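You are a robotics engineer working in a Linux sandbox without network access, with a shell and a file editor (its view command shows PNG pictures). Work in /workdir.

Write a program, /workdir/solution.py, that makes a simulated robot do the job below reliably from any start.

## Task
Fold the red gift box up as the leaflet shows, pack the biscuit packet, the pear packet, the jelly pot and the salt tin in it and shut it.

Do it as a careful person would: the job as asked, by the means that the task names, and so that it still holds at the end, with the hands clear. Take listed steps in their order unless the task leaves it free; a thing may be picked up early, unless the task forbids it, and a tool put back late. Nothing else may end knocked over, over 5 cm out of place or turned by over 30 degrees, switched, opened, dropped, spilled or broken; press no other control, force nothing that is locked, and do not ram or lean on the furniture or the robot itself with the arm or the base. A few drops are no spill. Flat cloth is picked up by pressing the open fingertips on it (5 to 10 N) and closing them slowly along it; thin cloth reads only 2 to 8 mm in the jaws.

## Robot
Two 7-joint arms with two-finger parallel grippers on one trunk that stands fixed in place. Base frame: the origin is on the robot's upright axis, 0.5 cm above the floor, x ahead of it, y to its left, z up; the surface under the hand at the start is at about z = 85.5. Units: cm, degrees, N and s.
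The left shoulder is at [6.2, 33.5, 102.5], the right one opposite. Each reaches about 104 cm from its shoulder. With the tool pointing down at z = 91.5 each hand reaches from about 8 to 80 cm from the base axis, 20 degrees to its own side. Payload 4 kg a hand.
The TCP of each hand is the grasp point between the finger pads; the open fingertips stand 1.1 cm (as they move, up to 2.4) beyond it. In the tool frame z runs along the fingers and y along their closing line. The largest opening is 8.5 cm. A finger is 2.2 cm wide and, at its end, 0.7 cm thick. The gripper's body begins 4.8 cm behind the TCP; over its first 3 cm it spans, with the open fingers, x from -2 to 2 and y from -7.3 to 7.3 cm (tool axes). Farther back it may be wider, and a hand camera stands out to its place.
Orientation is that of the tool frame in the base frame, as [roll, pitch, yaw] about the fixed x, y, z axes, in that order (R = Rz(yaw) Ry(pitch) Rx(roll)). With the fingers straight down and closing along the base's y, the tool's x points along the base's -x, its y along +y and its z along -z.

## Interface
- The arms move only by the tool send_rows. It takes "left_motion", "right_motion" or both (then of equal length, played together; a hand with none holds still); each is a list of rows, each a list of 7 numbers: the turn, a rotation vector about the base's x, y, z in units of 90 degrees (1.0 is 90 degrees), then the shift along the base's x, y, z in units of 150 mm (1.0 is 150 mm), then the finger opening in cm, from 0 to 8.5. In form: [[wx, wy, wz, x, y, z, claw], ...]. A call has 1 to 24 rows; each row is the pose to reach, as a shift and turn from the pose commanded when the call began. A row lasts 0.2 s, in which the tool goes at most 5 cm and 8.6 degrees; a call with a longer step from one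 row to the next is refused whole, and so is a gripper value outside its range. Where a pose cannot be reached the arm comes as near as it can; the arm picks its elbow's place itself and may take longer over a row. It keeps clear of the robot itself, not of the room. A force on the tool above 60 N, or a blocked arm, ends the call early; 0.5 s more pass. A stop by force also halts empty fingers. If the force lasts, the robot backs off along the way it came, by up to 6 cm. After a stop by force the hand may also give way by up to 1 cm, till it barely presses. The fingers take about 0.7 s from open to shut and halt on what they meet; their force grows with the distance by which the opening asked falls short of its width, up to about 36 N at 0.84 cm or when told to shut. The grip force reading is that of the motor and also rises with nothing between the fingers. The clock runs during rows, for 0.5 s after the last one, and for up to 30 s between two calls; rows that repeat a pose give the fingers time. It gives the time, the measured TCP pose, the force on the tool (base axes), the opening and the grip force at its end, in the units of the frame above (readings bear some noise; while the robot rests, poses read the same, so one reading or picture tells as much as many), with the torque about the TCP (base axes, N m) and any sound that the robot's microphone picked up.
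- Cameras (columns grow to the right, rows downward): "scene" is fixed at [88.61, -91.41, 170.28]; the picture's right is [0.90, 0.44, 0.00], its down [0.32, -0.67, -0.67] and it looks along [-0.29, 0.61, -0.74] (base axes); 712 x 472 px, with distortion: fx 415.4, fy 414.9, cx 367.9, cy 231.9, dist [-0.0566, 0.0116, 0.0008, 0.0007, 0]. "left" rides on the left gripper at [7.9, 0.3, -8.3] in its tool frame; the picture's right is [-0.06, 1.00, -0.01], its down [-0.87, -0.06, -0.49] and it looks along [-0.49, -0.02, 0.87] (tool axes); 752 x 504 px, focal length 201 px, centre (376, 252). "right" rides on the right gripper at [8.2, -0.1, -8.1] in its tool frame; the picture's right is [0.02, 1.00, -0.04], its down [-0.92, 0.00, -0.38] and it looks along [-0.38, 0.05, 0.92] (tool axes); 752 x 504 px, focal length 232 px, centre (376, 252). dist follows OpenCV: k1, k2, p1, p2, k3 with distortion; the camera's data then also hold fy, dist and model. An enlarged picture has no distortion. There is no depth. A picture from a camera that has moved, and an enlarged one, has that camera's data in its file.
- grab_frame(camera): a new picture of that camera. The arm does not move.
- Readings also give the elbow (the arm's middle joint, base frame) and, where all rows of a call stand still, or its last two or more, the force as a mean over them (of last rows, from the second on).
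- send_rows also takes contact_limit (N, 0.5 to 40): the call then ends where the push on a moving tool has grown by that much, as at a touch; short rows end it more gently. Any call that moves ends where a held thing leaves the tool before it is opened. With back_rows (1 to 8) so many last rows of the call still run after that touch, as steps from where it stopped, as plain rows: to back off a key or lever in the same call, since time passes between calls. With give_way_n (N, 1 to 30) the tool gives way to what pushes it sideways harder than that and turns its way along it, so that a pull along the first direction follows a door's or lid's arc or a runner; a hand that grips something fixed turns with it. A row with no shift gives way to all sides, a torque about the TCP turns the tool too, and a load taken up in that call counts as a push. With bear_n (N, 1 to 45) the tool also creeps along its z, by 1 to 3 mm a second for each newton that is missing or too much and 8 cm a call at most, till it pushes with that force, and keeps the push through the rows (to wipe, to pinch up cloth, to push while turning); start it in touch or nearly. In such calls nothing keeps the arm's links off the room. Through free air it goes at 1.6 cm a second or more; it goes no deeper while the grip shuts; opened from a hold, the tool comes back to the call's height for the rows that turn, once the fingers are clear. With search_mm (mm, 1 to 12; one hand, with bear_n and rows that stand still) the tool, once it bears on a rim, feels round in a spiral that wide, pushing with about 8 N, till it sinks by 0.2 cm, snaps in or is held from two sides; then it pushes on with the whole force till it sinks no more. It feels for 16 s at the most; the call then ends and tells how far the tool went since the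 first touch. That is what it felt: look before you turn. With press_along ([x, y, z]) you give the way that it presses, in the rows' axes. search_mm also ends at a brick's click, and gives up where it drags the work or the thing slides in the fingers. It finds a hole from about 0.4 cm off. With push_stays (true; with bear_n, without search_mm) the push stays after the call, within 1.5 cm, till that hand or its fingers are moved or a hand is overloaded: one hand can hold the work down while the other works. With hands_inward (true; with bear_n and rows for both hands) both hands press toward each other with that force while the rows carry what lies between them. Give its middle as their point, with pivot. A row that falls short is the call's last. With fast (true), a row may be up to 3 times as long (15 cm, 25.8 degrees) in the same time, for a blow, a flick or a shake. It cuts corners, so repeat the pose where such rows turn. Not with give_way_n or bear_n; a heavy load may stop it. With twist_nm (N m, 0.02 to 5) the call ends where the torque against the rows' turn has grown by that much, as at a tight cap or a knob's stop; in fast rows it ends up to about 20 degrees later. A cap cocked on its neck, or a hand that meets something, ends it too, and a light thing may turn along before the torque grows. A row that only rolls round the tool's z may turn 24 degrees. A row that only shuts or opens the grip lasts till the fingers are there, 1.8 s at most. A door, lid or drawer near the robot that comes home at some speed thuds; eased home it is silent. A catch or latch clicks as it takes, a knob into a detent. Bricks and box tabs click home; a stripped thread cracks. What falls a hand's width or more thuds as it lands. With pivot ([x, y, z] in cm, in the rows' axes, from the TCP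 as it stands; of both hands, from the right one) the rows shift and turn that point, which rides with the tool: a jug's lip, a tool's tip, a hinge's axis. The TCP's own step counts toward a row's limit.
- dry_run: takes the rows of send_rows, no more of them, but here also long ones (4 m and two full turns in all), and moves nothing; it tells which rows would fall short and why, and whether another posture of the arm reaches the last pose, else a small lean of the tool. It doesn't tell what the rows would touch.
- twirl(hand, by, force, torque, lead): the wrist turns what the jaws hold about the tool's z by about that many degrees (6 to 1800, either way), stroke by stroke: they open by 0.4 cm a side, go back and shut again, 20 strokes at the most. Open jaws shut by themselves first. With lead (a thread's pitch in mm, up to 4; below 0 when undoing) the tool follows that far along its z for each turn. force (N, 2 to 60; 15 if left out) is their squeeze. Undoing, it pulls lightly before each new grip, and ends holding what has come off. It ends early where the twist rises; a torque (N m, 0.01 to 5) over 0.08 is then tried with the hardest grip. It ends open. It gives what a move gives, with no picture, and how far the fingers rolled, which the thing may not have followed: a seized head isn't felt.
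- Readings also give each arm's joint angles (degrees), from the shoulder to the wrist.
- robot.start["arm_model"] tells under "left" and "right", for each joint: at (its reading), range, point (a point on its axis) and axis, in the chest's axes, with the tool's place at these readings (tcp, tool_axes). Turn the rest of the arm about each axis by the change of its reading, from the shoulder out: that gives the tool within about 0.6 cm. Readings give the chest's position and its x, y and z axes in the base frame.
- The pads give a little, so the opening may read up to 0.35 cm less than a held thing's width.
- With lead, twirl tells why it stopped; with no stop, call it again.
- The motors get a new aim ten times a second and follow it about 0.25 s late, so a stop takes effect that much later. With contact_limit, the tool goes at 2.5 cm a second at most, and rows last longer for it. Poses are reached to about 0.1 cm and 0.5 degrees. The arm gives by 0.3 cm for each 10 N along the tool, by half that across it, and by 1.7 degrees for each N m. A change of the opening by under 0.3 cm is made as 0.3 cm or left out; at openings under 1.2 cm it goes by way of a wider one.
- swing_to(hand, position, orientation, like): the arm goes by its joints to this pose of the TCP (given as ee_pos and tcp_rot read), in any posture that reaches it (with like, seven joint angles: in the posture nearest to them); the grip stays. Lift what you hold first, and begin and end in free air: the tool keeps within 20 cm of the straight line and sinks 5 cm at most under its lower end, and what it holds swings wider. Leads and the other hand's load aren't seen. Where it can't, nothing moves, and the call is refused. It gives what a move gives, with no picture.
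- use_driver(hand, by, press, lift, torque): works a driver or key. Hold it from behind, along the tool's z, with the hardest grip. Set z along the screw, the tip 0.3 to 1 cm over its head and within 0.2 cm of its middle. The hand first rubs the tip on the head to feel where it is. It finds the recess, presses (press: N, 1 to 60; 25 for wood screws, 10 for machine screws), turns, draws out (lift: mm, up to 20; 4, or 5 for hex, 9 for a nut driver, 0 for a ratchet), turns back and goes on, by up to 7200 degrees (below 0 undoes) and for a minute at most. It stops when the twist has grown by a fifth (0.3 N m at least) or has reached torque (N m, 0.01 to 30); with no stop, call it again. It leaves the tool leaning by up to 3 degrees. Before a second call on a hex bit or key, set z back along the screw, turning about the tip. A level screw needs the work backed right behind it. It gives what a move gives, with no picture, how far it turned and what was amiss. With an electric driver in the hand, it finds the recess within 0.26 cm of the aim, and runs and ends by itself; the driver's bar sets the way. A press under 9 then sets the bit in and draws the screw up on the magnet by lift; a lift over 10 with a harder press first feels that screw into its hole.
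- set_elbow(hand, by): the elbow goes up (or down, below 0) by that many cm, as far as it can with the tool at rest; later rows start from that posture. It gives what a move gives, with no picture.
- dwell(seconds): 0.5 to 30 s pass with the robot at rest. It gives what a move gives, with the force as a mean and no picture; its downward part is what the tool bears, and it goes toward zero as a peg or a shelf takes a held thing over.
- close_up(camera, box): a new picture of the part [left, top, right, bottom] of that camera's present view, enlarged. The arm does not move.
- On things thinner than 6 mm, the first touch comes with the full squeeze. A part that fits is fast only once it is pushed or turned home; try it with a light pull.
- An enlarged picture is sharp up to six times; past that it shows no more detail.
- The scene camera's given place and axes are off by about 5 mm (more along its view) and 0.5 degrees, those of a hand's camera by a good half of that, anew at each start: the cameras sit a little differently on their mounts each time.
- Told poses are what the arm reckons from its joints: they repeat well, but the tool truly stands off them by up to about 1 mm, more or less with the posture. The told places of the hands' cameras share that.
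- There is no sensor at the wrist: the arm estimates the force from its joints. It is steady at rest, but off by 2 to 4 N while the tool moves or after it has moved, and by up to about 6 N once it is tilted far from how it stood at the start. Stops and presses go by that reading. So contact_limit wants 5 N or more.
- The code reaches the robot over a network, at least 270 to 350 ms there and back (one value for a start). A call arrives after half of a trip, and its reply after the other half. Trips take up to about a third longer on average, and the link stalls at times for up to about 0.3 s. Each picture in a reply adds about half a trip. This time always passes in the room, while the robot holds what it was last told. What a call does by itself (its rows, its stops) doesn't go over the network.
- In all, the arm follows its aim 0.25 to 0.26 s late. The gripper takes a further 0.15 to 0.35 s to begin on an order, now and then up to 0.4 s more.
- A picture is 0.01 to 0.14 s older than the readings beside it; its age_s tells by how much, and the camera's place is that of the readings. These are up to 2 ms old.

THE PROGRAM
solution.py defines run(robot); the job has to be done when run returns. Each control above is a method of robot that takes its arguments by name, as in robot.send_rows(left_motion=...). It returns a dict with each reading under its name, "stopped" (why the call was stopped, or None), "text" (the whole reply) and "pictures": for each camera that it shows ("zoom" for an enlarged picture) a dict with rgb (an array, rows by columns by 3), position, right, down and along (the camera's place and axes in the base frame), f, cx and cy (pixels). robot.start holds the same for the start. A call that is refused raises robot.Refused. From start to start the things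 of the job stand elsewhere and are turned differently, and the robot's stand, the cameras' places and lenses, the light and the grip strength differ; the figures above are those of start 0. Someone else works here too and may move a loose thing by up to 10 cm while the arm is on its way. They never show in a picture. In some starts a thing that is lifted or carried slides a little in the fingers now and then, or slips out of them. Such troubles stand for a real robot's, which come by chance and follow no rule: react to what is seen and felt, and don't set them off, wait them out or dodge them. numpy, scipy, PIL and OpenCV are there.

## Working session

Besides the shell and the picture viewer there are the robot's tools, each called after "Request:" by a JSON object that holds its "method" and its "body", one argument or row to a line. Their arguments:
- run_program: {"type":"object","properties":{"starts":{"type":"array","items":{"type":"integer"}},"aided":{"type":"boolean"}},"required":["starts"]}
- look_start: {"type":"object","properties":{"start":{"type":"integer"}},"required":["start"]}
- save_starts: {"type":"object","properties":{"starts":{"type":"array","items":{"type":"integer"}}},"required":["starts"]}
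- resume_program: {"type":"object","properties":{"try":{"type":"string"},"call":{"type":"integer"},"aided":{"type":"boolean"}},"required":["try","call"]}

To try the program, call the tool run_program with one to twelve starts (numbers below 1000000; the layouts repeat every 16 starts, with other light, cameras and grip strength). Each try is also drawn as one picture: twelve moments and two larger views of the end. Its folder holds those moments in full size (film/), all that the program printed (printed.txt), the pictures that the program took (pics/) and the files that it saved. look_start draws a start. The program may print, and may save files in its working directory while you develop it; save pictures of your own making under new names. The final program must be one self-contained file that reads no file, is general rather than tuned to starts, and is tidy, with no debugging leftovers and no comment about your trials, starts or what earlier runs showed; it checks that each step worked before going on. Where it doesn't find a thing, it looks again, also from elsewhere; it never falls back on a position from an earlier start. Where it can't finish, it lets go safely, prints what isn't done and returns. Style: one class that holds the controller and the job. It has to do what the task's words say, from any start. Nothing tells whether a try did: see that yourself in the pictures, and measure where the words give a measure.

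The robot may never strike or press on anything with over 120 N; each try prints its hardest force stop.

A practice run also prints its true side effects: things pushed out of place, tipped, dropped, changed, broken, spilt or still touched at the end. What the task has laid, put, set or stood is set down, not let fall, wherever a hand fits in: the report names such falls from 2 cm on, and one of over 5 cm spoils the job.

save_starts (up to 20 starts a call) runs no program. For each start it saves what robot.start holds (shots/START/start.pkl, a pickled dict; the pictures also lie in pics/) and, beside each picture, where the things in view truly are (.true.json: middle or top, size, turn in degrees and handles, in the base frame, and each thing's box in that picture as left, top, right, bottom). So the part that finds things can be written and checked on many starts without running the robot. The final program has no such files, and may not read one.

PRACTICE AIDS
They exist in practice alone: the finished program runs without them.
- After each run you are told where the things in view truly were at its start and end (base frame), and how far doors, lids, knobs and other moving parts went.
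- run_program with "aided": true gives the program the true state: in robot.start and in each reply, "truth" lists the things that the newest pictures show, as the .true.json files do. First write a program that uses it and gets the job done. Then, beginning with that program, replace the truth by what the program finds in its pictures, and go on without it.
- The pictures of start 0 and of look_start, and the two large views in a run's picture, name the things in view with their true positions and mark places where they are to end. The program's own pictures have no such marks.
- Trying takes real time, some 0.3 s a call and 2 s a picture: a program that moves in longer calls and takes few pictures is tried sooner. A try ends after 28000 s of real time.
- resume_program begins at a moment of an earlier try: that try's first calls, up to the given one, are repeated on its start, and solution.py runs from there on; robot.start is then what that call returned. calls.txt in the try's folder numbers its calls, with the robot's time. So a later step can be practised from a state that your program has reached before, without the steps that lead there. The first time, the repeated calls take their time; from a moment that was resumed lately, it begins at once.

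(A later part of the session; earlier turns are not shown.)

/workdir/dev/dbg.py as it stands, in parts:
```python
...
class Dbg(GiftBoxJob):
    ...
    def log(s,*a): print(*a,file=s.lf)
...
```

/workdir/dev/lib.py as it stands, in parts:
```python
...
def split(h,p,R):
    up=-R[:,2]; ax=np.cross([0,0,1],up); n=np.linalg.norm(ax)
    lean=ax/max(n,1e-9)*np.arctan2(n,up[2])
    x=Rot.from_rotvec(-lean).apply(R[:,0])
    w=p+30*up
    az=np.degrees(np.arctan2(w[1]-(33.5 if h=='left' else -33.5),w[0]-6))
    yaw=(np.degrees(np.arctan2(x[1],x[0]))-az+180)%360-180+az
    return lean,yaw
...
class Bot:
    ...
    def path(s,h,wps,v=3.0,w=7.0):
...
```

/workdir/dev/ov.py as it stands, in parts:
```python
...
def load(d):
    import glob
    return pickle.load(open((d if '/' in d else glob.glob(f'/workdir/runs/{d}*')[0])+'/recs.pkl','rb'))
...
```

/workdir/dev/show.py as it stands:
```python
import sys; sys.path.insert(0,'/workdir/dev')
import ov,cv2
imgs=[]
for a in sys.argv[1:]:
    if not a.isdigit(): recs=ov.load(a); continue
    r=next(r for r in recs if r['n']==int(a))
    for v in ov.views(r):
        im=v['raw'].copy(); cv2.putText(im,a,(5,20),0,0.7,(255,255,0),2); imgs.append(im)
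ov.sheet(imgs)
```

```bash
cd /workdir; ./sm 060 | cut -c1-700
```

```text
060_start74 L10 n=380 {'raise_front': 4} 95:lookerr[0.45,0.09,1.7] 308:put/carry:STOP(left) 376:RuntimeError: the pear packet isn't to be seen
060_start78 L14 n=405  
060_start79 L15 n=437  167:roll_side:STOP(left)
060_start81 L1 n=458  107:sweep_ear/crease:STOP 144:roll_side:STOP(left) 145:roll_side:STOP(left) 295:put/carry:STOP(left) 297:put/carry:STOP(left) 413:GLANCE None salt[-0.09,-0.11,0.02]L0.16
060_start83 L3 n=70  37:lookerr[3.15,0.01,-0.69] 37:FW87/8 44:lookerr[2.45,-0.11,0.06] 51:lookerr[2.3,-0.11,0.03] 58:lookerr[2.21,-0.03,-0.03] 65:lookerr[2.23,-0.03,-0.1] 65:RuntimeError: the right front ear panel doesn't stay folded
060_start85 L5 n=407  
060_start86 L6 n=412  
060_start87 L7 n=437  180:raise_side/press:item 366:put/carry:STOP(left)
060_start88 L8 n=408  86:lookerr[0.43,-0.03,1.32] 183:roll_side:STOP(left)
060_start89 L9 n=417  144:roll_side:STOP(left) 145:roll_side:STOP(left) 174:lookerr[-0.91,-0.17,2.64] 194:roll_side:STOP(left) 364:put/carry:STOP(left)
060_start91 L11 n=430  84:lookerr[0.46,-0.03,1.01] 137:roll_side:STOP(left) 299:hop/travel:F23 300:hop/travel:F43 301:GLANCE None pear[-5.65,45.68,-0.72]L-0.89y83 302:pick/travel:STOP 304:GLANCE None pear[-5.65,45.68,-0.72]L-0.89y83 305:pick:STOP
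060_start92 L12 n=194 {'seat_tabs/grip': 3} 135:roll_side:STOP(left) 136:roll_side:STOP(left) 189:RuntimeError: the left side doesn't lock
```

```bash
cd /workdir && W=170 ./lg 060_start83 8 45 | grep -vE "measure_blank|let_go"
```

```text
9 feel_table/press r[0.0,0.0,-0.1] F[2,-1,7] g0.0 D45 box[-0.5,-1.0,0.5]t0
13 park/travel r[8.0,-18.0,24.0] F[1,1,0] g0.0 D52 box[-0.5,-1.0,0.5]t0
FIT [209, 169, 190, 262, 194, 210]
SURVEY [ 46.1 -26.3 -37.2] [-0.06, -0.11, 0.19] dz 0.01 {'left': [-0.25, 0.39, -0.0, 0.04, -0.18, -0.05, -0.24], 'right': [-0.29, 0.07, -0.09, 0.18, 0.39, -0.51, -0.16]}
20 pin/travel l[5.1,7.6,8.1] F[-1,-2,1] g0.0 D71
21 pin l[5.0,7.6,1.1] F[0,0,1] g0.0 D69
LOOK [0.02, -0.03, 0.26] moved [-0.0, -0.0, -0.1] []
25 pin/press l[4.9,7.6,0.8] F[3,0,16] g0.0 D68
26 pry/travel r[-13.7,5.5,8.0] F[2,-1,1] g0.0 D45
27 raise_front/pry r[-13.6,5.5,0.0] F[2,-3,13] g0.0 D41
28 raise_front/pry r[-13.1,5.5,0.0] F[-13,-1,8] g0.0 D42
29 raise_front/pry r[-13.1,5.5,0.0] F[-21,-1,10] g0.0 D42
30 raise_front/pry r[-10.9,5.5,3.8] F[1,-1,1] g0.0 D44 FW=8 box[0.2,-0.0,1.3]t0
31 raise_front r[-12.6,5.5,3.4] F[2,-1,2] g0.0 D43 box[0.2,-0.0,1.3]t0
32 raise_front r[-12.5,-1.8,2.3] F[2,0,1] g0.0 D37 box[0.2,-0.0,1.3]t0
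33 raise_front/crease r[-3.0,-1.8,2.3] F[1,-1,2] g0.0 D42 box[0.2,-0.0,1.3]t0
35 raise_front/crease r[-11.1,-1.7,9.0] F[1,-1,0] g0.0 D41 box[0.1,-0.1,1.3]t0
LOOK [3.15, 0.01, -0.69] moved [-2.6, 1.7, 1.9] [('FW', 87, 7.5)]
38 sweep_ear/travel r[-10.6,-11.0,10.2] F[0,-1,3] g0.0 D35 box[3.1,0.0,-0.7]t0
39 sweep_ear r[-10.6,-11.0,1.8] F[1,0,1] g0.0 D29 box[3.1,0.0,-0.7]t0
40 sweep_ear/crease r[-2.9,-6.6,3.0] F[1,-1,1] g0.0 D37 box[3.1,0.0,-0.7]t0
42 sweep_ear/crease r[-3.9,-13.8,8.7] F[1,0,0] g0.0 D36 box[3.1,0.0,-0.7]t0
LOOK [2.45, -0.11, 0.06] moved [0.7, -0.3, -0.8] [('RFE', 3, 0.0)]
45 sweep_ear/travel r[-10.6,-10.9,10.3] F[1,0,1] g0.0 D35 box[2.5,-0.1,0.1]t0
```

```bash
cd /workdir && for d in runs/060* runs/058_start{64,66,67,68,74,77}; do echo -n "${d:5:13} "; grep -E "raise_front/pry|^2[0-9] pin/press" $d/log.txt | sed -e 's/ J\[[^]]*\]//; s/raise_front.pry r//; s/ g0.0//; s/ D[0-9]*//; s/^[0-9]* //; s/pin.press l[^F]*//; s/,5\.[0-9],/,/' | tr '\n' '|' | cut -c1-330; echo; done
```

```text
060_start74 F[3,-2,15]|[-13.6,0.0] F[0,-2,10]|[-13.0,0.0] F[-14,0,5]|[-13.0,0.0] F[-20,-1,8]|[-10.9,3.7] F[1,-1,-1] FW=8|[-13.6,0.0] F[-1,-2,10]|[-13.0,0.0] F[-13,0,5]|[-13.0,0.0] F[-21,-1,7]|[-11.0,3.6] F[-5,1,-2] FW=50|

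060_start78 F[3,-1,15]|[-13.6,0.0] F[-2,1,11]|[-13.0,0.1] F[-16,0,11]|[-13.0,0.1] F[-21,0,12]|[-11.6,3.8] F[-14,-3,5] FW=40|

060_start79 F[0,-3,16]|[-13.7,-0.5] F[1,1,1]|[-15.0,8.0] F[0,1,-1]|[-13.7,2.1] F[1,3,1]|[-13.1,-0.2] F[-13,1,4]|[-13.0,-0.3] F[-21,0,6]|[-11.0,3.6] F[-2,2,0] FW=50|

060_start81 F[2,0,14]|[-13.6,0.0] F[0,-3,13]|[-13.0,0.0] F[-13,1,7]|[-13.0,0.0] F[-19,2,8]|[-11.5,3.9] F[-10,-2,6] FW=42|

060_start83 F[3,0,16]|[-13.6,0.0] F[2,-3,13]|[-13.1,0.0] F[-13,-1,8]|[-13.1,0.0] F[-21,-1,10]|[-10.9,3.8] F[1,-1,1] FW=8 box[0.2,-0.0,1.3]t0|

060_start85 F[2,-3,15]|[-13.6,0.0] F[-2,-2,11]|[-13.0,0.1] F[-14,0,9]|[-13.0,0.1] F[-19,-2,14]|[-11.6,3.7] F[-12,-4,6] FW=40|

060_start86 F[0,1,22]|[-13.6,0.0] F[-3,-4,14]|[-13.0,0.1] F[-17,-2,10]|[-13.0,0.1] F[-19,-2,11]|[-11.6,3.8] F[-13,-4,5] FW=41|

060_start87 F[2,-3,19]|[-13.7,0.0] F[-3,-1,12]|[-13.0,0.0] F[-14,-1,8]|[-13.0,0.1] F[-19,-1,11]|[-11.5,3.8] F[-12,-2,5] FW=41|

060_start88 F[1,-4,15]|[-13.5,0.1] F[-4,0,14]|[-13.0,0.1] F[-16,1,11]|[-13.0,0.1] F[-21,0,15]|[-11.7,3.8] F[-14,-3,6] FW=40 box[0.1,-0.1,1.4]t0|

060_start89 F[3,0,18]|[-13.7,-0.5] F[1,0,2]|[-15.0,7.9] F[1,1,0]|[-13.7,2.0] F[2,0,0]|[-13.1,-0.3] F[-17,-1,3]|[-13.1,-0.3] F[-18,0,3] FW=-2|[-11.3,3.8] F[-8,0,2] FW=47|

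060_start91 F[0,-2,14]|[-13.6,0.0] F[-1,-2,15]|[-13.0,0.1] F[-14,-4,12]|[-12.9,0.1] F[-20,-4,17]|[-11.5,3.8] F[-13,-2,7] FW=41|

060_start92 F[2,-1,17]|[-13.6,0.0] F[-5,-5,18]|[-12.9,0.0] F[-15,0,12]|[-12.9,0.0] F[-20,0,14]|[-11.5,3.7] F[-12,-1,6] FW=39 box[0.2,-0.0,0.3]t0|

058_start64 F[0,-1,17]|[-13.5,0.0] F[-1,-1,12]|[-13.0,0.1] F[-13,-3,12]|[-13.0,0.1] F[-20,-3,14]|[-11.5,3.9] F[-11,-3,8] FW=41|

058_start66 F[1,0,19]|[-13.5,0.0] F[1,-2,13]|[-13.0,0.0] F[-13,0,8]|[-12.9,0.0] F[-21,1,11]|[-11.4,3.8] F[-12,-5,5] FW=40 box[0.4,-0.0,0.9]t0|

058_start67 F[4,-1,15]|[-13.5,0.0] F[0,-4,10]|[-13.1,0.0] F[-14,0,8]|[-13.1,0.0] F[-20,1,9]|[-11.6,3.9] F[-9,-4,6] FW=41 box[0.1,-0.1,1.2]t0|

058_start68 F[0,-1,12]|[-13.7,0.0] F[-1,1,12]|[-12.9,0.0] F[-11,2,9]|[-12.9,0.1] F[-19,2,13]|[-11.5,3.8] F[-10,0,7] FW=40 box[0.3,0.1,1.0]t0|

058_start74 F[3,-2,15]|[-13.7,0.0] F[-2,-2,10]|[-13.0,0.0] F[-13,-2,8]|[-13.0,0.0] F[-19,-2,7]|[-11.6,3.8] F[-10,-4,6] FW=40|

058_start77 F[2,0,14]|[-13.7,-0.5] F[1,0,1]|[-15.0,8.0] F[-1,-1,0]|[-13.7,2.0] F[0,1,2]|[-13.0,-0.3] F[-13,1,2]|[-13.0,-0.3] F[-20,1,7]|[-11.1,3.6] F[-4,1,0] FW=47|
```

```bash
cd /workdir && W=170 ./lg 060_start92 108 142; W=200 ./lg 060_start91 290 312
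```

```text
108 sweep_ear/press r[4.5,-9.9,0.9] F[4,3,17] g0.21 D25
109 sweep_ear/crease l[3.2,6.5,3.7] F[-2,1,0] g0.0 D55 LBE=152 LID=-3
111 sweep_ear/crease l[3.6,13.6,9.2] F[0,0,1] g0.0 D43 LBE=90
LOOK [0.13, -0.01, 0.44] moved [0.0, 0.0, 0.4] [('LBE', 89, 90.4)]
114 raise_side/ease r[4.2,-9.9,0.9] F[1,2,3] g0.21 D26
115 raise_side/travel l[-0.2,21.5,12.6] F[0,0,0] g0.0 D45 box[-0.9,0.2,0.4]t0
116 raise_side/travel l[-0.3,21.9,12.8] F[0,0,0] g0.0 D45 box[-0.9,0.2,0.4]t0
117 raise_side r[4.2,-10.0,0.9] F[-2,1,6] g0.21 D26 RO=15 BW=90 box[0.1,-0.1,-0.6]t15
118 raise_side/press r[4.2,-10.0,0.9] F[-3,1,12] g0.21 D26 RBE=87 box[0.1,-0.1,-0.6]t15
119 raise_side l[-0.4,21.1,4.9] F[1,1,2] g0.0 D42 box[0.1,-0.1,-0.6]t15
120 raise_side/crease l[-0.3,9.3,9.7] F[-2,8,5] g0.0 D50 LO=91 LFE=92 LBE=106 box[0.2,-0.1,-0.6]t15
121 crease/wait LBE=111 box[0.2,-0.2,-0.6]t15
122 raise_side/crease l[-0.4,18.5,16.2] F[-1,0,-1] g0.0 D49 LO=51 box[0.2,-0.2,-0.6]t15
123 raise_side/ease r[4.4,-10.1,1.0] F[-1,1,2] g0.21 D27 box[0.4,-0.2,-1.6]t15
124 raise_side r[4.6,-10.0,1.0] F[-2,1,0] g0.21 D26 RO=2 box[0.8,0.2,-2.6]t0
125 raise_side/press r[4.6,-10.1,0.9] F[-3,1,14] g0.21 D26 RO=0 BW=92 RBE=86 box[0.9,0.2,-2.6]t0
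STANDS True 91.5
127 slacken_back/press r[4.6,-10.1,0.9] F[-2,1,10] g0.21 D26 box[0.9,0.2,-2.6]t0
128 slacken_back/ease r[4.6,-10.0,0.9] F[-1,-1,2] g0.21 D26 box[0.8,0.2,-2.6]t0
129 raise_side/slacken_back r[4.6,-10.1,1.1] F[-1,0,3] g0.21 D29 BW=87 box[0.8,0.2,-2.6]t0
130 slacken_back/press r[4.6,-10.0,1.0] F[-1,0,7] g0.21 D28 box[0.8,0.2,-2.6]t0
131 roll_side/travel l[1.3,22.5,7.9] F[-1,0,0] g4.2 D41 box[0.8,0.2,-2.6]t0
132 roll_side l[1.5,12.9,7.3] F[0,0,0] g4.2 D43 LI=2 LT=2 LO=88 LFE=90 LBE=90 box[0.7,0.1,-1.6]t0
133 roll_side l[1.4,8.5,5.1] F[1,0,4] g4.2 D44 LI=24 LT=72 LO=91 LFE=97 LBE=100 RBE=87 box[0.6,0.0,-1.6]t0
134 roll_side l[1.0,8.2,2.7] F[-1,-1,1] g4.2 D56 LI=66 LFE=92 LBE=90 box[0.6,0.0,-1.6]t0
135 roll_side l[1.0,8.5,2.2] F[-2,0,0] g3.4 D56 LI=75 LO=89 LFE=90 box[0.6,-0.1,-0.6]t0 !STOP stopped in row 2 (left hand): the held thing left the tool; the comman
136 roll_side l[1.0,8.5,2.3] F[-1,0,0] g3.44 D56 box[0.6,-0.1,-0.6]t0 !STOP stopped in row 1 (left hand): the held thing left the tool; the comman
137 roll_side l[1.0,8.5,2.3] F[-1,0,0] g3.44 D56 box[0.6,-0.1,-0.6]t0
138 roll_side l[0.9,8.9,2.3] F[-1,0,0] g2.48 D56 LI=84 box[0.6,-0.1,-0.6]t0
139 roll_side l[0.9,9.4,2.3] F[-2,2,0] g1.6/2.7 D55 LI=94 box[0.6,-0.1,-0.6]t0
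140 roll_side l[0.9,9.6,2.3] F[-1,0,0] g1.05/1.8 D55 LI=101 LT=74 box[0.6,-0.1,-0.6]t0
141 roll_side l[0.9,9.8,2.3] F[-3,-1,0] g0.67 D55 LI=108 box[0.6,-0.1,-0.6]t0
142 let_go/grip l[0.9,9.8,2.3] F[-2,-1,-1] g2.48 D55 LI=97 LT=68 box[0.6,0.0,-1.6]t0
290 set_down/grip l[0.6,4.0,1.3] F[0,0,2] g4.67 D60
291 put l[0.6,4.0,9.3] F[-1,1,-2] g4.67 D63
GLANCE 0.2 bisc[-0.1, 0.01, -0.23]L-0.00y1
293 travel l[-2.9,18.9,10.0] F[0,0,0] g2.99 D56
294 travel l[-2.9,18.9,10.0] F[0,0,1] g2.99 D56
295 hop/travel l[-16.5,23.3,16.6] F[1,-1,1] g0.0 D51
297 hop/travel l[-13.9,33.0,16.6] F[0,0,0] g0.0 D51
SIGHT pear[-5.65, 45.68, -0.72]L-0.89y83 jell[-0.07, 0.01, 0.13]L-0.02 salt[-0.04, 0.04, 0.1]L0.01
299 hop/travel l[-27.1,68.3,10.1] F[-2,-9,21] g5.68/1.1 D53
300 hop/travel l[-27.1,68.3,10.0] F[-1,-17,40] g5.77/2.6 D53
GLANCE None pear[-5.65, 45.68, -0.72]L-0.89y83
302 pick/travel l[-26.7,69.0,8.1] F[2,0,-2] g5.68 D52 !STOP stopped in row 3 (left hand): the force on the tool passed its limit a !stops so far: 1,the hardest at 79 N
303 pick/travel l[-27.3,68.7,6.7] F[0,-2,0] g5.68 D52 !stops so far: 1,the hardest at 79 N
GLANCE None pear[-5.65, 45.68, -0.72]L-0.89y83
305 pick l[-27.3,68.7,6.0] F[0,-1,1] g5.68 D52 !STOP stopped in row 4 (left hand): the force on the tool changed by as much !stops so far: 1,the hardest at 79 N
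306 pick/grip l[-27.3,68.7,6.0] F[1,-2,0] g5.68 D52 !stops so far: 1,the hardest at 79 N
307 pick l[-27.3,68.6,9.0] F[0,-1,0] g5.68 D53 !stops so far: 1,the hardest at 79 N
308  l[-27.4,68.5,15.1] F[1,0,-2] g5.68 D56 !stops so far: 1,the hardest at 79 N
309 hop/travel l[-28.6,60.4,16.6] F[0,1,-1] g0.0 D46 !stops so far: 1,the hardest at 79 N
311 hop/travel l[-35.7,67.5,16.6] F[0,0,0] g0.0 D46 !stops so far: 1,the hardest at 79 N
SIGHT pear[-0.03, -0.12, -0.04]L-0.10y-0 jell[-0.07, 0.01, 0.13]L0.21
```

```bash
cd /workdir && W=200 ./lg 060_start74 292 330
```

```text
GLANCE 0.1 bisc[-0.03, -0.12, 0.18]L0.05y-1
293 travel l[-3.0,19.1,9.9] F[0,1,0] g3.03 D51 box[-0.0,0.2,0.1]t0
294 hop/travel l[-9.1,24.3,16.6] F[0,-1,0] g0.0 D51 box[-0.0,0.2,0.1]t0
296 hop/travel l[-5.3,33.6,16.6] F[1,-1,0] g0.0 D51 box[-0.0,0.2,0.1]t0
SIGHT pear[0.04, -0.03, 0.06]L-0.02y0 jell[-0.01, -0.1, 0.01]L0.06 salt[-0.01, -0.12, 0.02]L-0.01
298 hop/travel l[-0.9,26.4,9.6] F[0,-1,1] g5.73 D46 box[-0.0,0.2,0.1]t0
GLANCE 0.0 pear[0.05, -0.02, 0.06]L-0.02y0
300 pick/travel l[-0.9,26.4,6.1] F[1,0,1] g5.73 D44 box[-0.0,0.2,0.1]t0
GLANCE 0.0 pear[0.06, -0.02, 0.06]L-0.02y0
302 pick l[-0.9,26.4,2.5] F[0,1,0] g5.73 D43 box[-0.0,0.2,0.1]t0
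GLANCE 0.0 pear[0.04, -0.06, 0.06]L-0.02y0
304 squeeze/grip l[-0.8,26.3,2.3] F[0,1,0] g3.84 D43 box[-0.0,0.2,0.1]t0
305 squeeze/grip l[-0.8,26.3,2.2] F[0,1,0] g3.69/4.5 D43 box[-0.0,0.2,0.1]t0
306 put/carry l[-0.8,26.4,9.2] F[1,1,1] g3.69/4.0 D46 box[-0.0,0.2,0.1]t0 pear[-1.1,26.6,9.4]y-34t0
307 put/carry l[-2.7,19.0,9.2] F[0,1,0] g3.69/4.3 D49 box[-0.0,0.2,0.1]t0 pear[-3.1,19.0,9.4]y0t0
308 put/carry l[-2.4,6.0,9.2] F[0,0,1] g3.51 D57 box[-0.0,0.2,0.1]t0 pear[-2.3,15.3,1.2]y0t180 !STOP stopped in row 8 (left hand): the held thing left the tool; the comman
309 squeeze/grip l[-2.4,6.0,9.1] F[0,0,1] g3.24 D57 box[-0.0,0.2,0.1]t0
310 squeeze/grip l[-2.4,6.0,9.1] F[0,0,1] g2.85 D57 box[-0.0,0.2,0.1]t0
311 squeeze/grip l[-2.4,6.0,9.1] F[0,0,1] g2.52 D57 box[-0.0,0.2,0.1]t0
312 squeeze/grip l[-2.4,6.0,9.1] F[0,0,1] g2.25 D57 box[-0.0,0.2,0.1]t0
313 squeeze/grip l[-2.4,6.0,9.1] F[0,0,1] g1.92 D57 box[-0.0,0.2,0.1]t0
314  l[-2.4,6.0,15.1] F[1,0,0] g1.92 D59 box[-0.0,0.2,0.1]t0
315 hop/travel l[-9.2,24.2,16.6] F[2,1,3] g0.0 D51 box[-0.0,0.2,0.1]t0
317 hop/travel l[-5.4,33.6,16.6] F[0,-1,0] g0.0 D51 box[-0.0,0.2,0.1]t0
SIGHT jell[0.0, -0.11, 0.09]L0.04 salt[0.01, -0.12, 0.1]L-0.01
319 hop/travel l[-6.4,20.1,16.6] F[0,-1,0] g0.0 D56 box[-0.0,0.2,0.1]t0
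321 hop/travel l[-8.7,29.8,16.6] F[2,-1,-1] g0.0 D50 box[-0.0,0.2,0.1]t0
SIGHT bisc[-0.07, -0.12, 0.06]L0.02y-0 jell[0.01, -0.11, 0.08]L0.00 salt[0.02, -0.11, 0.08]L-0.03
323 hop/travel l[-8.9,29.3,16.6] F[0,1,1] g0.0 D50 box[-0.0,0.2,0.1]t0
325 hop/travel l[-0.6,34.7,16.7] F[2,-1,0] g0.0 D56 box[-0.0,0.2,0.1]t0
SIGHT jell[-0.0, -0.09, 0.03]L0.09 salt[-0.01, -0.1, -0.0]L-0.01
327 hop/travel l[-14.2,31.8,16.7] F[0,1,1] g0.0 D45 box[-0.0,0.2,0.1]t0
329 hop/travel l[-11.8,41.4,16.7] F[1,0,1] g0.0 D45 box[-0.0,0.2,0.1]t0
SIGHT jell[-0.0, -0.1, 0.04]L0.08 salt[-0.0, -0.11, 0.06]L-0.02
```

```bash
cd /workdir && cat > dev/g7.py <<'E'
import sys,glob; sys.path.insert(0,'/workdir/dev')
import ov,re
for d in sorted(glob.glob(f'runs/{sys.argv[1]}*')):
    try: recs=ov.load(d)
    except Exception as e: continue
    T=open(d+'/log.txt').read().split('\n')
    L=[l for l in T if ' roll_side ' in l]
    if not L: continue
    n1=int(L[0].split()[0]); b=[r for r in recs if n1-45<r['n']<n1+20]
    def pick(h):
        M=[l for l in L if f' {h}[' in l]
        return re.sub(r' J\[[^]]*\]| roll_side| D\d+| g\S+|^\d+| [lr]\[[^]]*\]','',M[1].strip())[:75] if len(M)>1 else ''
    print(d[5:18],'FW',[r['tf'].get('front') if 'front' in r['fresh'] else '-' for r in b],'BW',[r['tf'].get('back') for r in b if r['kind']=='back'][-1:],pick('l'),'|',pick('r')[:30])
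E
python3 dev/g7.py 060 | tr -d "'"; for s in 81 87 89; do grep -B2 -A2 "carry.*STOP" runs/060_start$s/log.txt | sed -e 's/ J\[[^]]*\]//' | cut -c1-140; echo; done
```

```text
060_start74 FW [-, -, -, -, -] BW [91.7]  F[-1,-1,2] LO=90 LT=86 LI=11 box[0.3,0.2,-2.8]t0 |  F[0,0,0] RO=90 RT=89 RI=9
060_start78 FW [-, -, -, 90.2, -] BW [89.6]  F[0,2,2] LO=90 LT=86 LI=10 LBE=90 |  F[0,1,1] RFE=90 RO=90 RT=86 R
060_start79 FW [-, -, -, 84.9, -] BW [91.6]  F[1,0,2] LO=90 LI=10 LT=88 LBE=92 box[0.2,-0.0,-0.9]t0 |  F[2,2,1] RO=90 RT=86 RI=10
060_start81 FW [-, -, -, 89.5, -] BW [91.8]  F[0,1,-1] LO=90 LT=84 LI=10 |  F[0,2,2] RO=90 RT=90 RI=8
060_start85 FW [-, -, -, 91.2, -] BW [91.1]  F[1,2,1] LO=90 LI=9 LT=89 |  F[1,-1,1] RO=90 RT=87 RI=9
060_start86 FW [-, -, -, 91.0, -] BW [90.8]  F[0,3,4] LO=90 LT=88 LI=9 LBE=92 |  F[-1,-3,2] RO=90 RT=86 RI=10
060_start87 FW [-, -, -, 88.3, -] BW [91.6]  F[0,-1,3] LO=90 LT=87 LI=10 box[0.3,0.0,0.0]t0 |  F[-2,-1,3] RO=90 RT=89 RI=9 b
060_start88 FW [-, -, -, 87.6, -] BW [91.6]  F[0,-4,0] LO=90 LT=89 LI=9 |  F[-1,-2,1] LT=92 RT=87 RI=9 b
060_start89 FW [-, -, -, 91.1, -] BW [91.4]  F[1,1,4] LO=90 LT=92 LI=8 |  F[-1,1,1] RFE=90 LI=89 RO=90 
060_start91 FW [-, -, -, 89.9, -] BW [91.6]  F[0,1,1] LO=90 LT=90 LI=8 |  F[3,-3,3] RO=90 RT=87 RI=9
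060_start92 FW [-, 80.3, -, 80.2, -] BW [91.5]  F[1,0,4] LI=24 LT=72 LO=91 LFE=97 LBE=100 RBE=87 box[0.6,0.0,-1.6]t0 | 
293 squeeze/grip l[-2.9,26.1,2.5] F[0,2,2] g4.64 D51
294 squeeze/grip l[-2.8,26.1,2.5] F[0,2,3] g4.03/20.6 D51
295 put/carry l[-2.9,26.0,3.8] F[-1,1,1] g4.25 D51 !STOP stopped in row 1 (left hand): the held thing left the tool; the comman
296 squeeze/grip l[-2.9,26.0,3.8] F[-1,1,1] g4.12/5.4 D52
297 put/carry l[-2.8,26.2,9.3] F[-1,1,0] g3.92 D53 bisc[-3.3,25.8,2.6]y58t0 !STOP stopped in row 4 (left hand): the held thing left the tool
298 squeeze/grip l[-2.8,26.2,9.3] F[-2,1,1] g3.6 D53
299 squeeze/grip l[-2.8,26.2,9.2] F[-2,1,1] g3.31 D53

364 squeeze/grip l[-3.1,26.2,2.0] F[0,-1,1] g5.4 D41
365 squeeze/grip l[-3.1,26.2,2.0] F[0,-1,2] g5.2/26.9 D41
366 put/carry l[-3.3,26.2,5.6] F[0,0,2] g5.04 D43 !STOP stopped in row 3 (left hand): the held thing left the tool; the comman
367 squeeze/grip l[-3.2,26.2,5.6] F[1,0,1] g4.76 D43
368 squeeze/grip l[-3.2,26.2,5.5] F[1,0,1] g4.36 D43

362 squeeze/grip l[-4.7,37.6,2.0] F[0,-1,2] g4.96 D44
363 squeeze/grip l[-4.7,37.6,2.0] F[0,-1,2] g4.81/34.4 D44
364 put/carry l[-4.8,37.6,3.4] F[1,-1,0] g4.81/6.0 D45 salt[-5.0,37.6,2.9]y-22t0 !STOP stopped in row 1 (left hand): the held thing left the
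365 put/carry l[-4.9,37.7,8.9] F[0,-1,0] g4.81/18.9 D47 salt[-5.2,37.6,8.5]y-22t0
366 put/carry l[-2.9,19.1,9.1] F[2,0,-1] g4.81/18.7 D54 salt[-3.3,19.1,8.6]y-25t0
```

```bash
cd /workdir && python3 dev/show.py 060_start74 322 060_start91 298; python3 -c "
import cv2; a=cv2.imread('/workdir/pics/m.png'); print(a.shape)"
```

```text
(1008, 1504, 3)
```

View /workdir/pics/m.png

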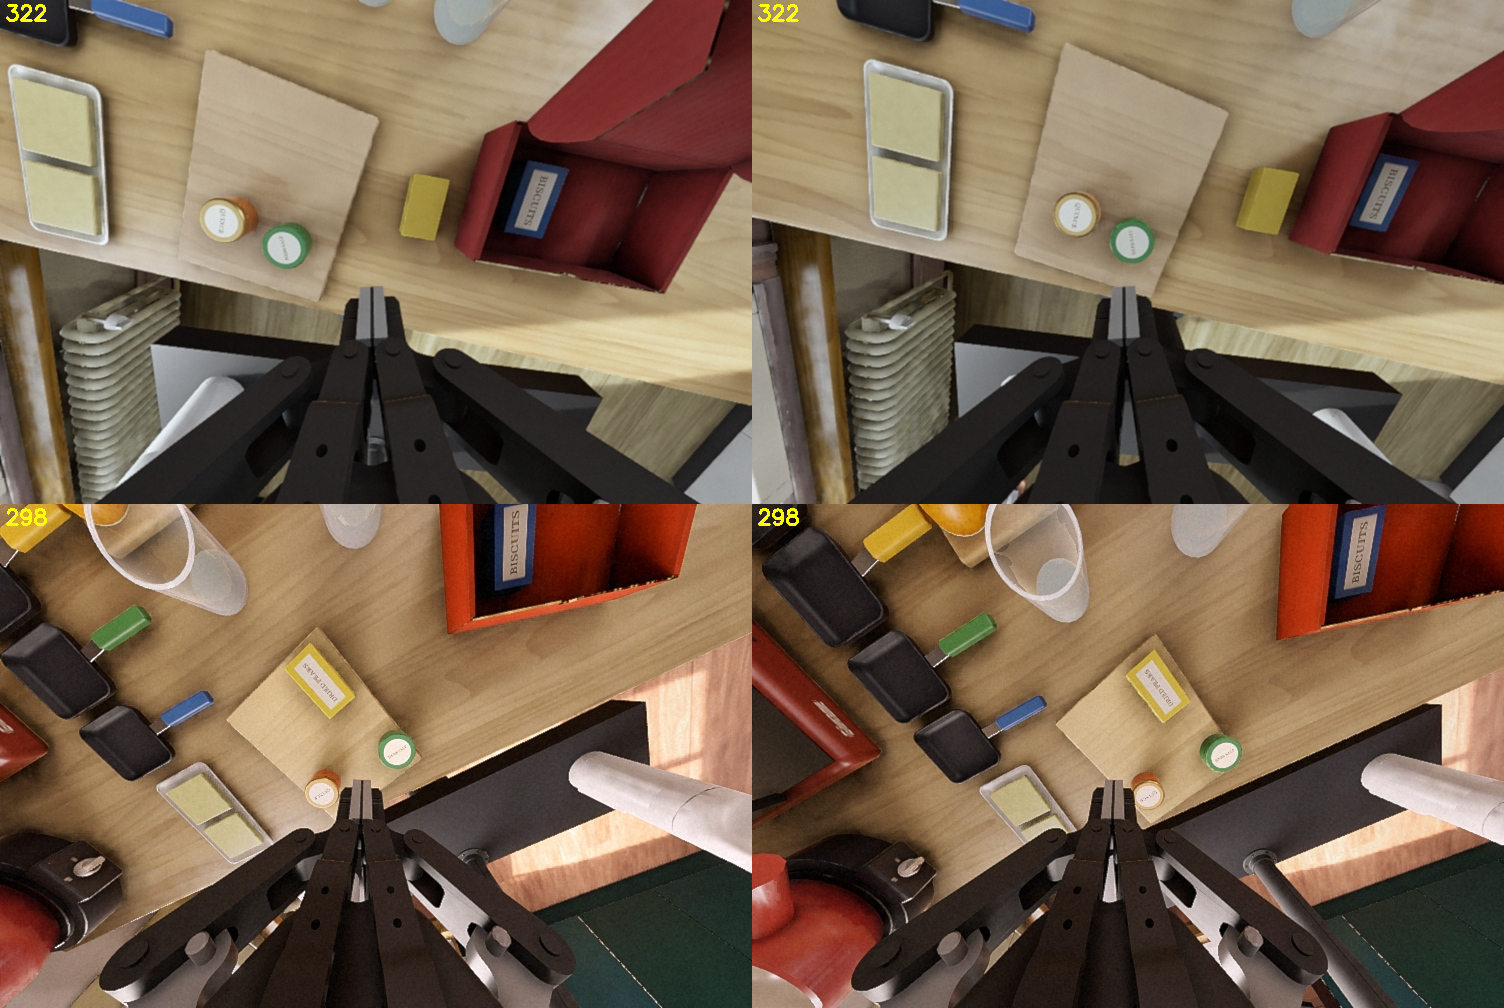

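```bash
cd /workdir && for d in runs/060* runs/058_start{64,66,67,68,77,78}; do echo -n "${d:5:13} "; (grep -E "raise_back/press" $d/log.txt | head -1;  grep -E "square_front l" $d/log.txt | sed -n 2p; grep -E "LOOK.*RFE" $d/log.txt | head -1 | sed 's/.*\[(/(/' ) | sed -e 's/ J\[[^]]*\]//; s/ g0.[0-9]*//; s/^[0-9]* [a-z_\/]* //' | tr '\n' '|' | cut -c1-230; echo; done; grep -E "FW=|RFE=" runs/060_start92/log.txt | sed -e 's/ J\[[^]]*\]//' | cut -c1-130 | head -12
```

```text
060_start74 r[4.1,-9.7,2.0] F[0,-1,30] D32 BW=92 box[-0.0,0.2,-0.5]t0|l[-7.1,5.0,4.1] F[0,-1,0] D52 FW=92|('RFE', 90, 88.3)]|

060_start78 r[4.2,-9.7,1.4] F[-2,2,19] D29 FW=87 BW=92|l[-7.1,4.9,4.1] F[-1,0,0] D65|('RFE', 90, 88.3)]|

060_start79 r[4.2,-10.0,2.2] F[2,1,24] D36 BW=92|l[-7.1,4.9,4.1] F[0,-2,-1] D51 FW=91|('RFE', 90, 87.7)]|

060_start81 r[4.1,-9.8,1.9] F[-2,0,30] D28 BW=92 box[0.2,0.1,-1.2]t0|l[-7.1,5.0,4.1] F[-5,2,-1] D48 FW=92|('RFE', 90, 89.6)]|

060_start83 ('RFE', 3, 0.0)]|

060_start85 r[3.9,-9.8,1.3] F[-1,-1,21] D29 FW=89 BW=92 RO=2|l[-7.1,5.0,4.1] F[-1,0,0] D59|('RFE', 90, 87.8)]|

060_start86 r[3.9,-9.9,1.0] F[0,-4,21] D29 FW=91 BW=92|l[-7.1,4.9,4.2] F[-1,2,1] D45|('RFE', 90, 88.7)]|

060_start87 r[4.1,-9.8,2.1] F[-5,-2,27] D33 RO=2 BW=92|l[-7.0,5.0,4.1] F[0,-1,1] D47 FW=92|('RFE', 90, 87.9)]|

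060_start88 r[4.0,-10.0,2.3] F[-2,0,28] D28 BW=92 box[0.2,-0.0,-1.9]t0|l[-7.0,4.9,4.1] F[1,-2,-1] D61 FW=92 box[0.2,-0.2,0.5]t0|('RFE', 90, 87.5)]|

060_start89 r[4.1,-9.8,2.2] F[-3,1,26] D28 BW=92 box[0.3,-0.0,-1.4]t0|l[-7.0,4.9,4.1] F[-2,-2,1] D52 FW=92|('RFE', 90, 88.0)]|

060_start91 r[4.1,-9.9,1.9] F[3,-3,26] D33 BW=92|l[-7.0,5.0,4.0] F[-1,0,0] D69 FW=91|('RFE', 90, 91.3)]|

060_start92 r[4.2,-9.9,1.6] F[-2,2,23] D25 BW=92|l[-7.7,5.0,4.1] F[-12,3,1] D54 box[0.2,-0.0,-1.5]t0|('RFE', 90, 87.9)]|

058_start64 r[4.2,-9.8,2.0] F[0,1,27] D30 BW=92|l[-7.1,5.0,4.1] F[-3,1,2] D48|('RFE', 90, 88.4)]|

058_start66 r[4.2,-9.8,1.5] F[0,0,23] D25 BW=92|l[-7.1,5.0,4.1] F[-5,1,2] D52 FW=92|('RFE', 90, 88.7)]|

058_start67 r[4.2,-9.8,2.1] F[-3,-4,32] D27 BW=92 box[0.2,0.1,-1.4]t0|l[-7.0,4.9,4.1] F[-2,1,0] D55 FW=92|('RFE', 90, 88.2)]|

058_start68 r[4.0,-9.8,1.5] F[1,1,20] D32 BW=92 box[0.3,0.1,-1.8]t0|l[-7.1,4.9,4.2] F[-3,1,-1] D65 FW=92|('RFE', 90, 88.6)]|

058_start77 r[4.1,-9.9,1.2] F[-2,2,18] D26 FW=87 BW=92 box[0.2,0.1,-1.4]t0|l[-7.1,4.9,4.1] F[-1,0,1] D59|('RFE', 90, 88.0)]|

058_start78 r[4.2,-9.9,1.4] F[-1,3,19] D29 BW=92|l[-7.7,4.9,4.0] F[-11,3,3] D66 RFE=88 RO=2 box[0.3,-0.2,-1.5]t0|('RFE', 90, 89.3)]|

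31 raise_front/pry r[-11.5,5.4,3.7] F[-12,-1,6] g0.0 D40 FW=39 box[0.2,-0.0,0.3]t0
32 raise_front r[-12.5,5.5,3.3] F[1,-1,0] g0.0 D39 FW=35 box[0.2,-0.0,0.3]t0
34 raise_front/crease r[-3.2,-1.8,2.5] F[-10,0,11] g0.0 D44 FW=148 RFE=-18 LFE=-18 box[0.2,-0.0,0.3]t0
35 crease/wait FW=150 RFE=-28 LFE=-28 box[0.2,-0.0,1.3]t0
36 raise_front/crease r[-11.1,-1.8,8.9] F[0,-1,1] g0.0 D40 FW=89 RFE=-13 LFE=-13 box[0.2,0.1,1.3]t0
41 sweep_ear/crease r[-2.9,-6.7,2.9] F[-1,1,0] g0.0 D44 FW=84 RFE=149
43 sweep_ear/crease r[-3.9,-13.9,8.7] F[0,1,1] g0.0 D46 RFE=88
93 square_front/travel l[-10.0,4.9,8.5] F[0,0,2] g0.0 D54 FW=80
174 seat_tabs/let_go l[-1.3,10.2,15.3] F[-1,-1,-1] g0.0 D57 LI=57 FW=88
```

```bash
cd /workdir && python3 - <<'E'
import cv2,glob,numpy as np
ims=[]
for d in ('060_start92','058_start78'):
    F=sorted(glob.glob(f'runs/{d}/pics/1[0-3]*_left.png')); print([f[-12:-9] for f in F])
    for f in (F[1],F[2],F[3]):
        a=cv2.imread(f); ims.append(a)
im=np.vstack([np.hstack(ims[:3]),np.hstack(ims[3:])]); cv2.imwrite('pics/m.png',cv2.resize(im,None,fx=0.8,fy=0.8,interpolation=cv2.INTER_AREA))
E
```

```text
['105', '106', '115', '128', '138']
['104', '105', '113', '127', '136']
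```

View /workdir/pics/m.png

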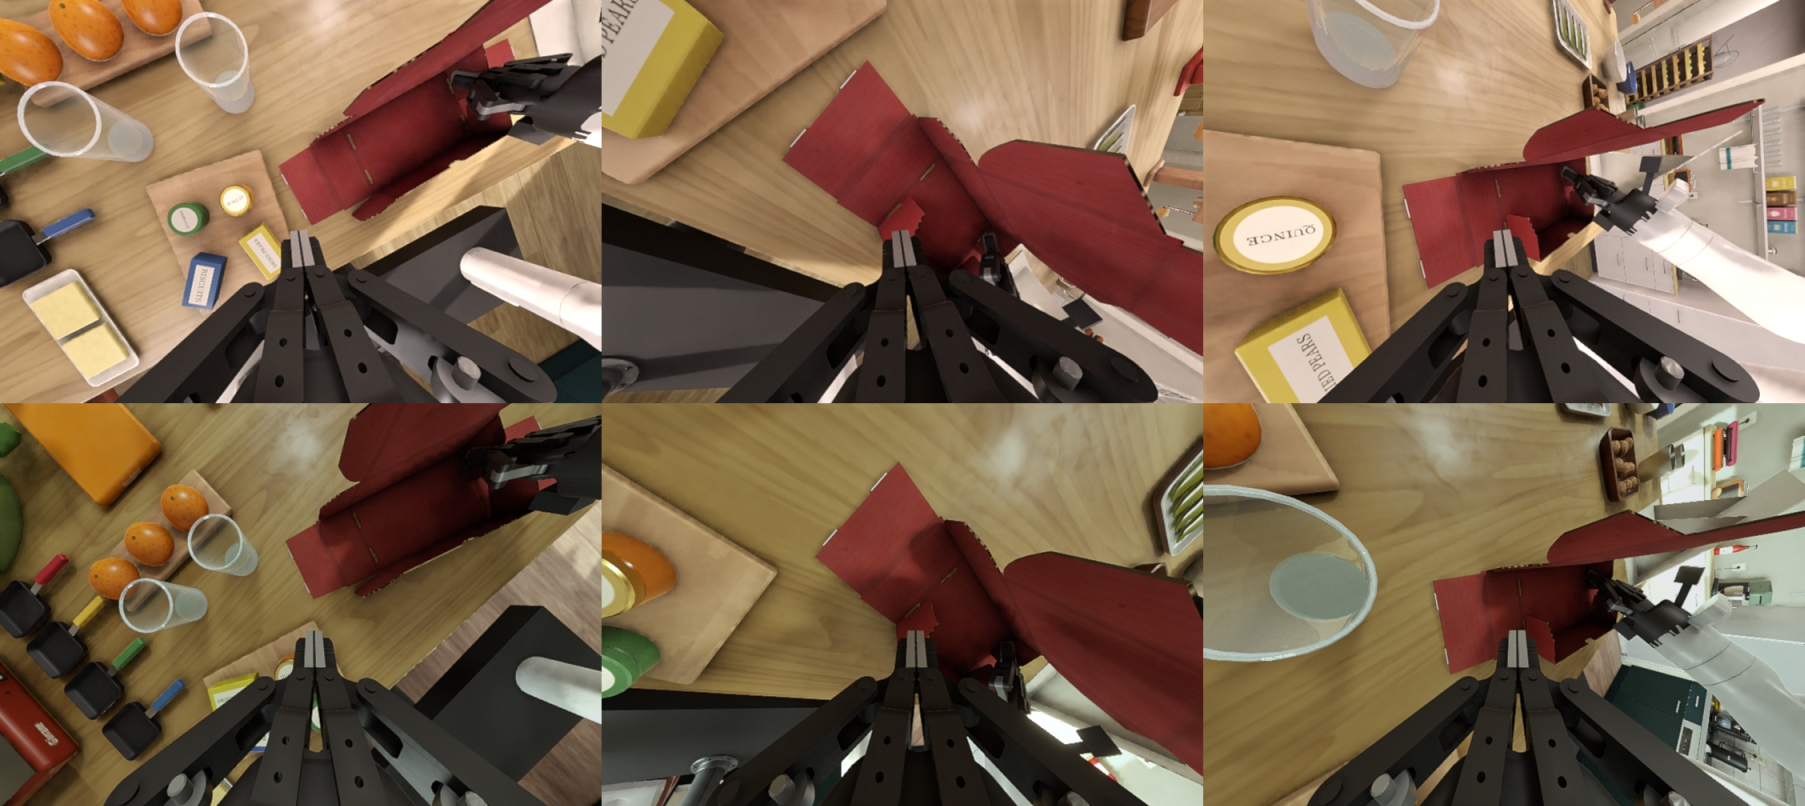

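```bash
cd /workdir && W=170 ./lg 060_start81 103 120; W=200 ./lg 060_start87 178 184; W=170 ./lg 060_start89 169 176; grep -hE "sweep_ear(/crease)? l.*LBE=" runs/060*/log.txt | sed -e 's/ J\[[^]]*\]//; s/ g0.0//' | cut -c1-110 | grep -E "box|STOP|F\[[-0-9]*,([4-9]|1[0-9])"
```

```text
103 sweep_ear/travel l[7.0,15.8,10.3] F[0,2,-2] g0.0 D57 LID=-1
104 sweep_ear l[8.3,12.9,3.1] F[-2,2,-1] g0.0 D56
105 sweep_ear l[2.4,12.4,3.3] F[-1,1,-1] g0.0 D49 LBE=69
106 sweep_ear/press r[4.2,-9.9,1.5] F[1,2,16] g0.2 D28
107 sweep_ear/crease l[1.8,10.3,3.7] F[-4,4,-1] g0.0 D50 LBE=93 box[0.0,-0.5,0.4]t0 !STOP stopped in row 11 (left hand): the force on the tool changed by as muc
108 sweep_ear/crease l[0.7,14.3,11.0] F[-1,1,-3] g0.0 D50 LBE=92 box[0.0,-0.5,0.4]t0
LOOK [0.06, -0.05, 0.43] moved [-0.2, -0.4, -0.1] [('LBE', 90, 91.5)]
111 sweep_ear/travel l[7.1,15.7,10.3] F[-1,1,-3] g0.0 D57
112 sweep_ear l[8.5,12.8,3.1] F[0,1,-4] g0.0 D56
113 sweep_ear l[2.5,12.4,3.3] F[0,3,-1] g0.0 D49
114 sweep_ear/press r[4.2,-9.9,1.4] F[1,-3,16] g0.2 D28
115 sweep_ear/crease l[3.2,6.4,3.8] F[-2,1,1] g0.0 D55 LBE=152
117 sweep_ear/crease l[3.7,13.5,9.1] F[-2,1,-2] g0.0 D52 LBE=97
LOOK [-0.1, -0.0, 0.38] moved [0.1, -0.0, 0.0] [('LBE', 90, 95.6)]
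120 raise_side/ease r[4.1,-9.7,1.6] F[0,3,0] g0.2 D28 BW=90 LBE=91 box[-0.2,0.0,1.4]t1
178 raise_side/travel r[-0.4,-20.2,16.6] F[-1,0,0] g0.0 D52
179 raise_side l[-2.2,10.7,3.0] F[0,-6,1] g0.68 D32 box[0.1,0.4,-0.1]t22
180 raise_side/press l[-2.1,10.6,2.8] F[1,-6,9] g0.68 D31 box[0.2,0.4,-0.1]t22 salt[-6.0,16.5,2.5]y64t0
181 raise_side r[-0.4,-20.3,8.7] F[-3,1,1] g0.0 D47 box[0.2,0.4,-0.1]t22
182 raise_side/crease r[-0.3,-8.0,12.0] F[-1,-5,5] g0.0 D52 RFE=90 RO=90 RBE=90 box[0.3,0.5,-0.1]t22 pear[4.5,17.0,2.4]y-17t0 jell[-7.9,23.9,2.7]y11t0
183 crease/wait box[0.3,0.6,-0.1]t22 bisc[1.5,24.2,2.4]y-17t0
184 raise_side/crease r[-0.3,-16.3,19.5] F[-2,2,0] g0.0 D54 box[0.2,0.6,-0.1]t22
169 park/travel r[3.0,-18.0,24.0] F[1,1,-2] g0.0 D56
170 slide/ease l[-2.3,10.0,2.9] F[1,-3,5] g0.63 D50 box[-0.2,0.1,-0.2]t0
171 slide l[-2.6,21.6,2.9] F[1,-2,2] g0.63 D42 box[-0.3,11.8,0.8]t0
172 slide/press l[-2.4,9.9,2.9] F[2,-1,10] g0.63 D42 box[-0.2,0.0,-0.3]t0
LOOK [-0.91, -0.17, 2.64] moved [0.7, 0.1, -2.9] []
175 raise_side/ease l[-3.5,9.6,2.9] F[0,-2,5] g0.63 D42 box[-0.9,-0.2,2.6]t0
176 raise_side/travel r[-0.4,-20.2,16.5] F[0,0,0] g0.0 D49 box[-0.9,-0.2,2.6]t0
118 sweep_ear/crease l[3.2,6.5,3.7] F[0,0,2] D60 LBE=150 box[0.2,0.2,-0.4]t0
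120 sweep_ear/crease l[3.7,13.6,9.1] F[0,-1,0] D59 LFE=76 LBE=87 box[0.3,0.1,-0.4]t0
107 sweep_ear/crease l[1.8,10.3,3.7] F[-4,4,-1] D50 LBE=93 box[0.0,-0.5,0.4]t0 !STOP stopped in row 11 (left h
108 sweep_ear/crease l[0.7,14.3,11.0] F[-1,1,-3] D50 LBE=92 box[0.0,-0.5,0.4]t0
108 sweep_ear l[2.4,12.4,3.2] F[1,1,-4] D46 LBE=69 box[0.2,-0.1,1.0]t0
110 sweep_ear/crease l[3.1,6.4,3.7] F[0,-3,-3] D61 LBE=150 RBE=88 box[0.2,-0.1,1.0]t0
112 sweep_ear/crease l[3.6,13.6,9.1] F[1,-3,-3] D46 LBE=89 box[0.3,-0.0,1.0]t0
118 sweep_ear/crease l[3.7,13.6,9.0] F[2,-2,0] D47 LBE=90 box[0.2,0.0,-0.5]t0
```

```bash
cd /workdir && python3 dev/ov.py 060_start89 173 060_start83 36
```

```text
(no output)
```

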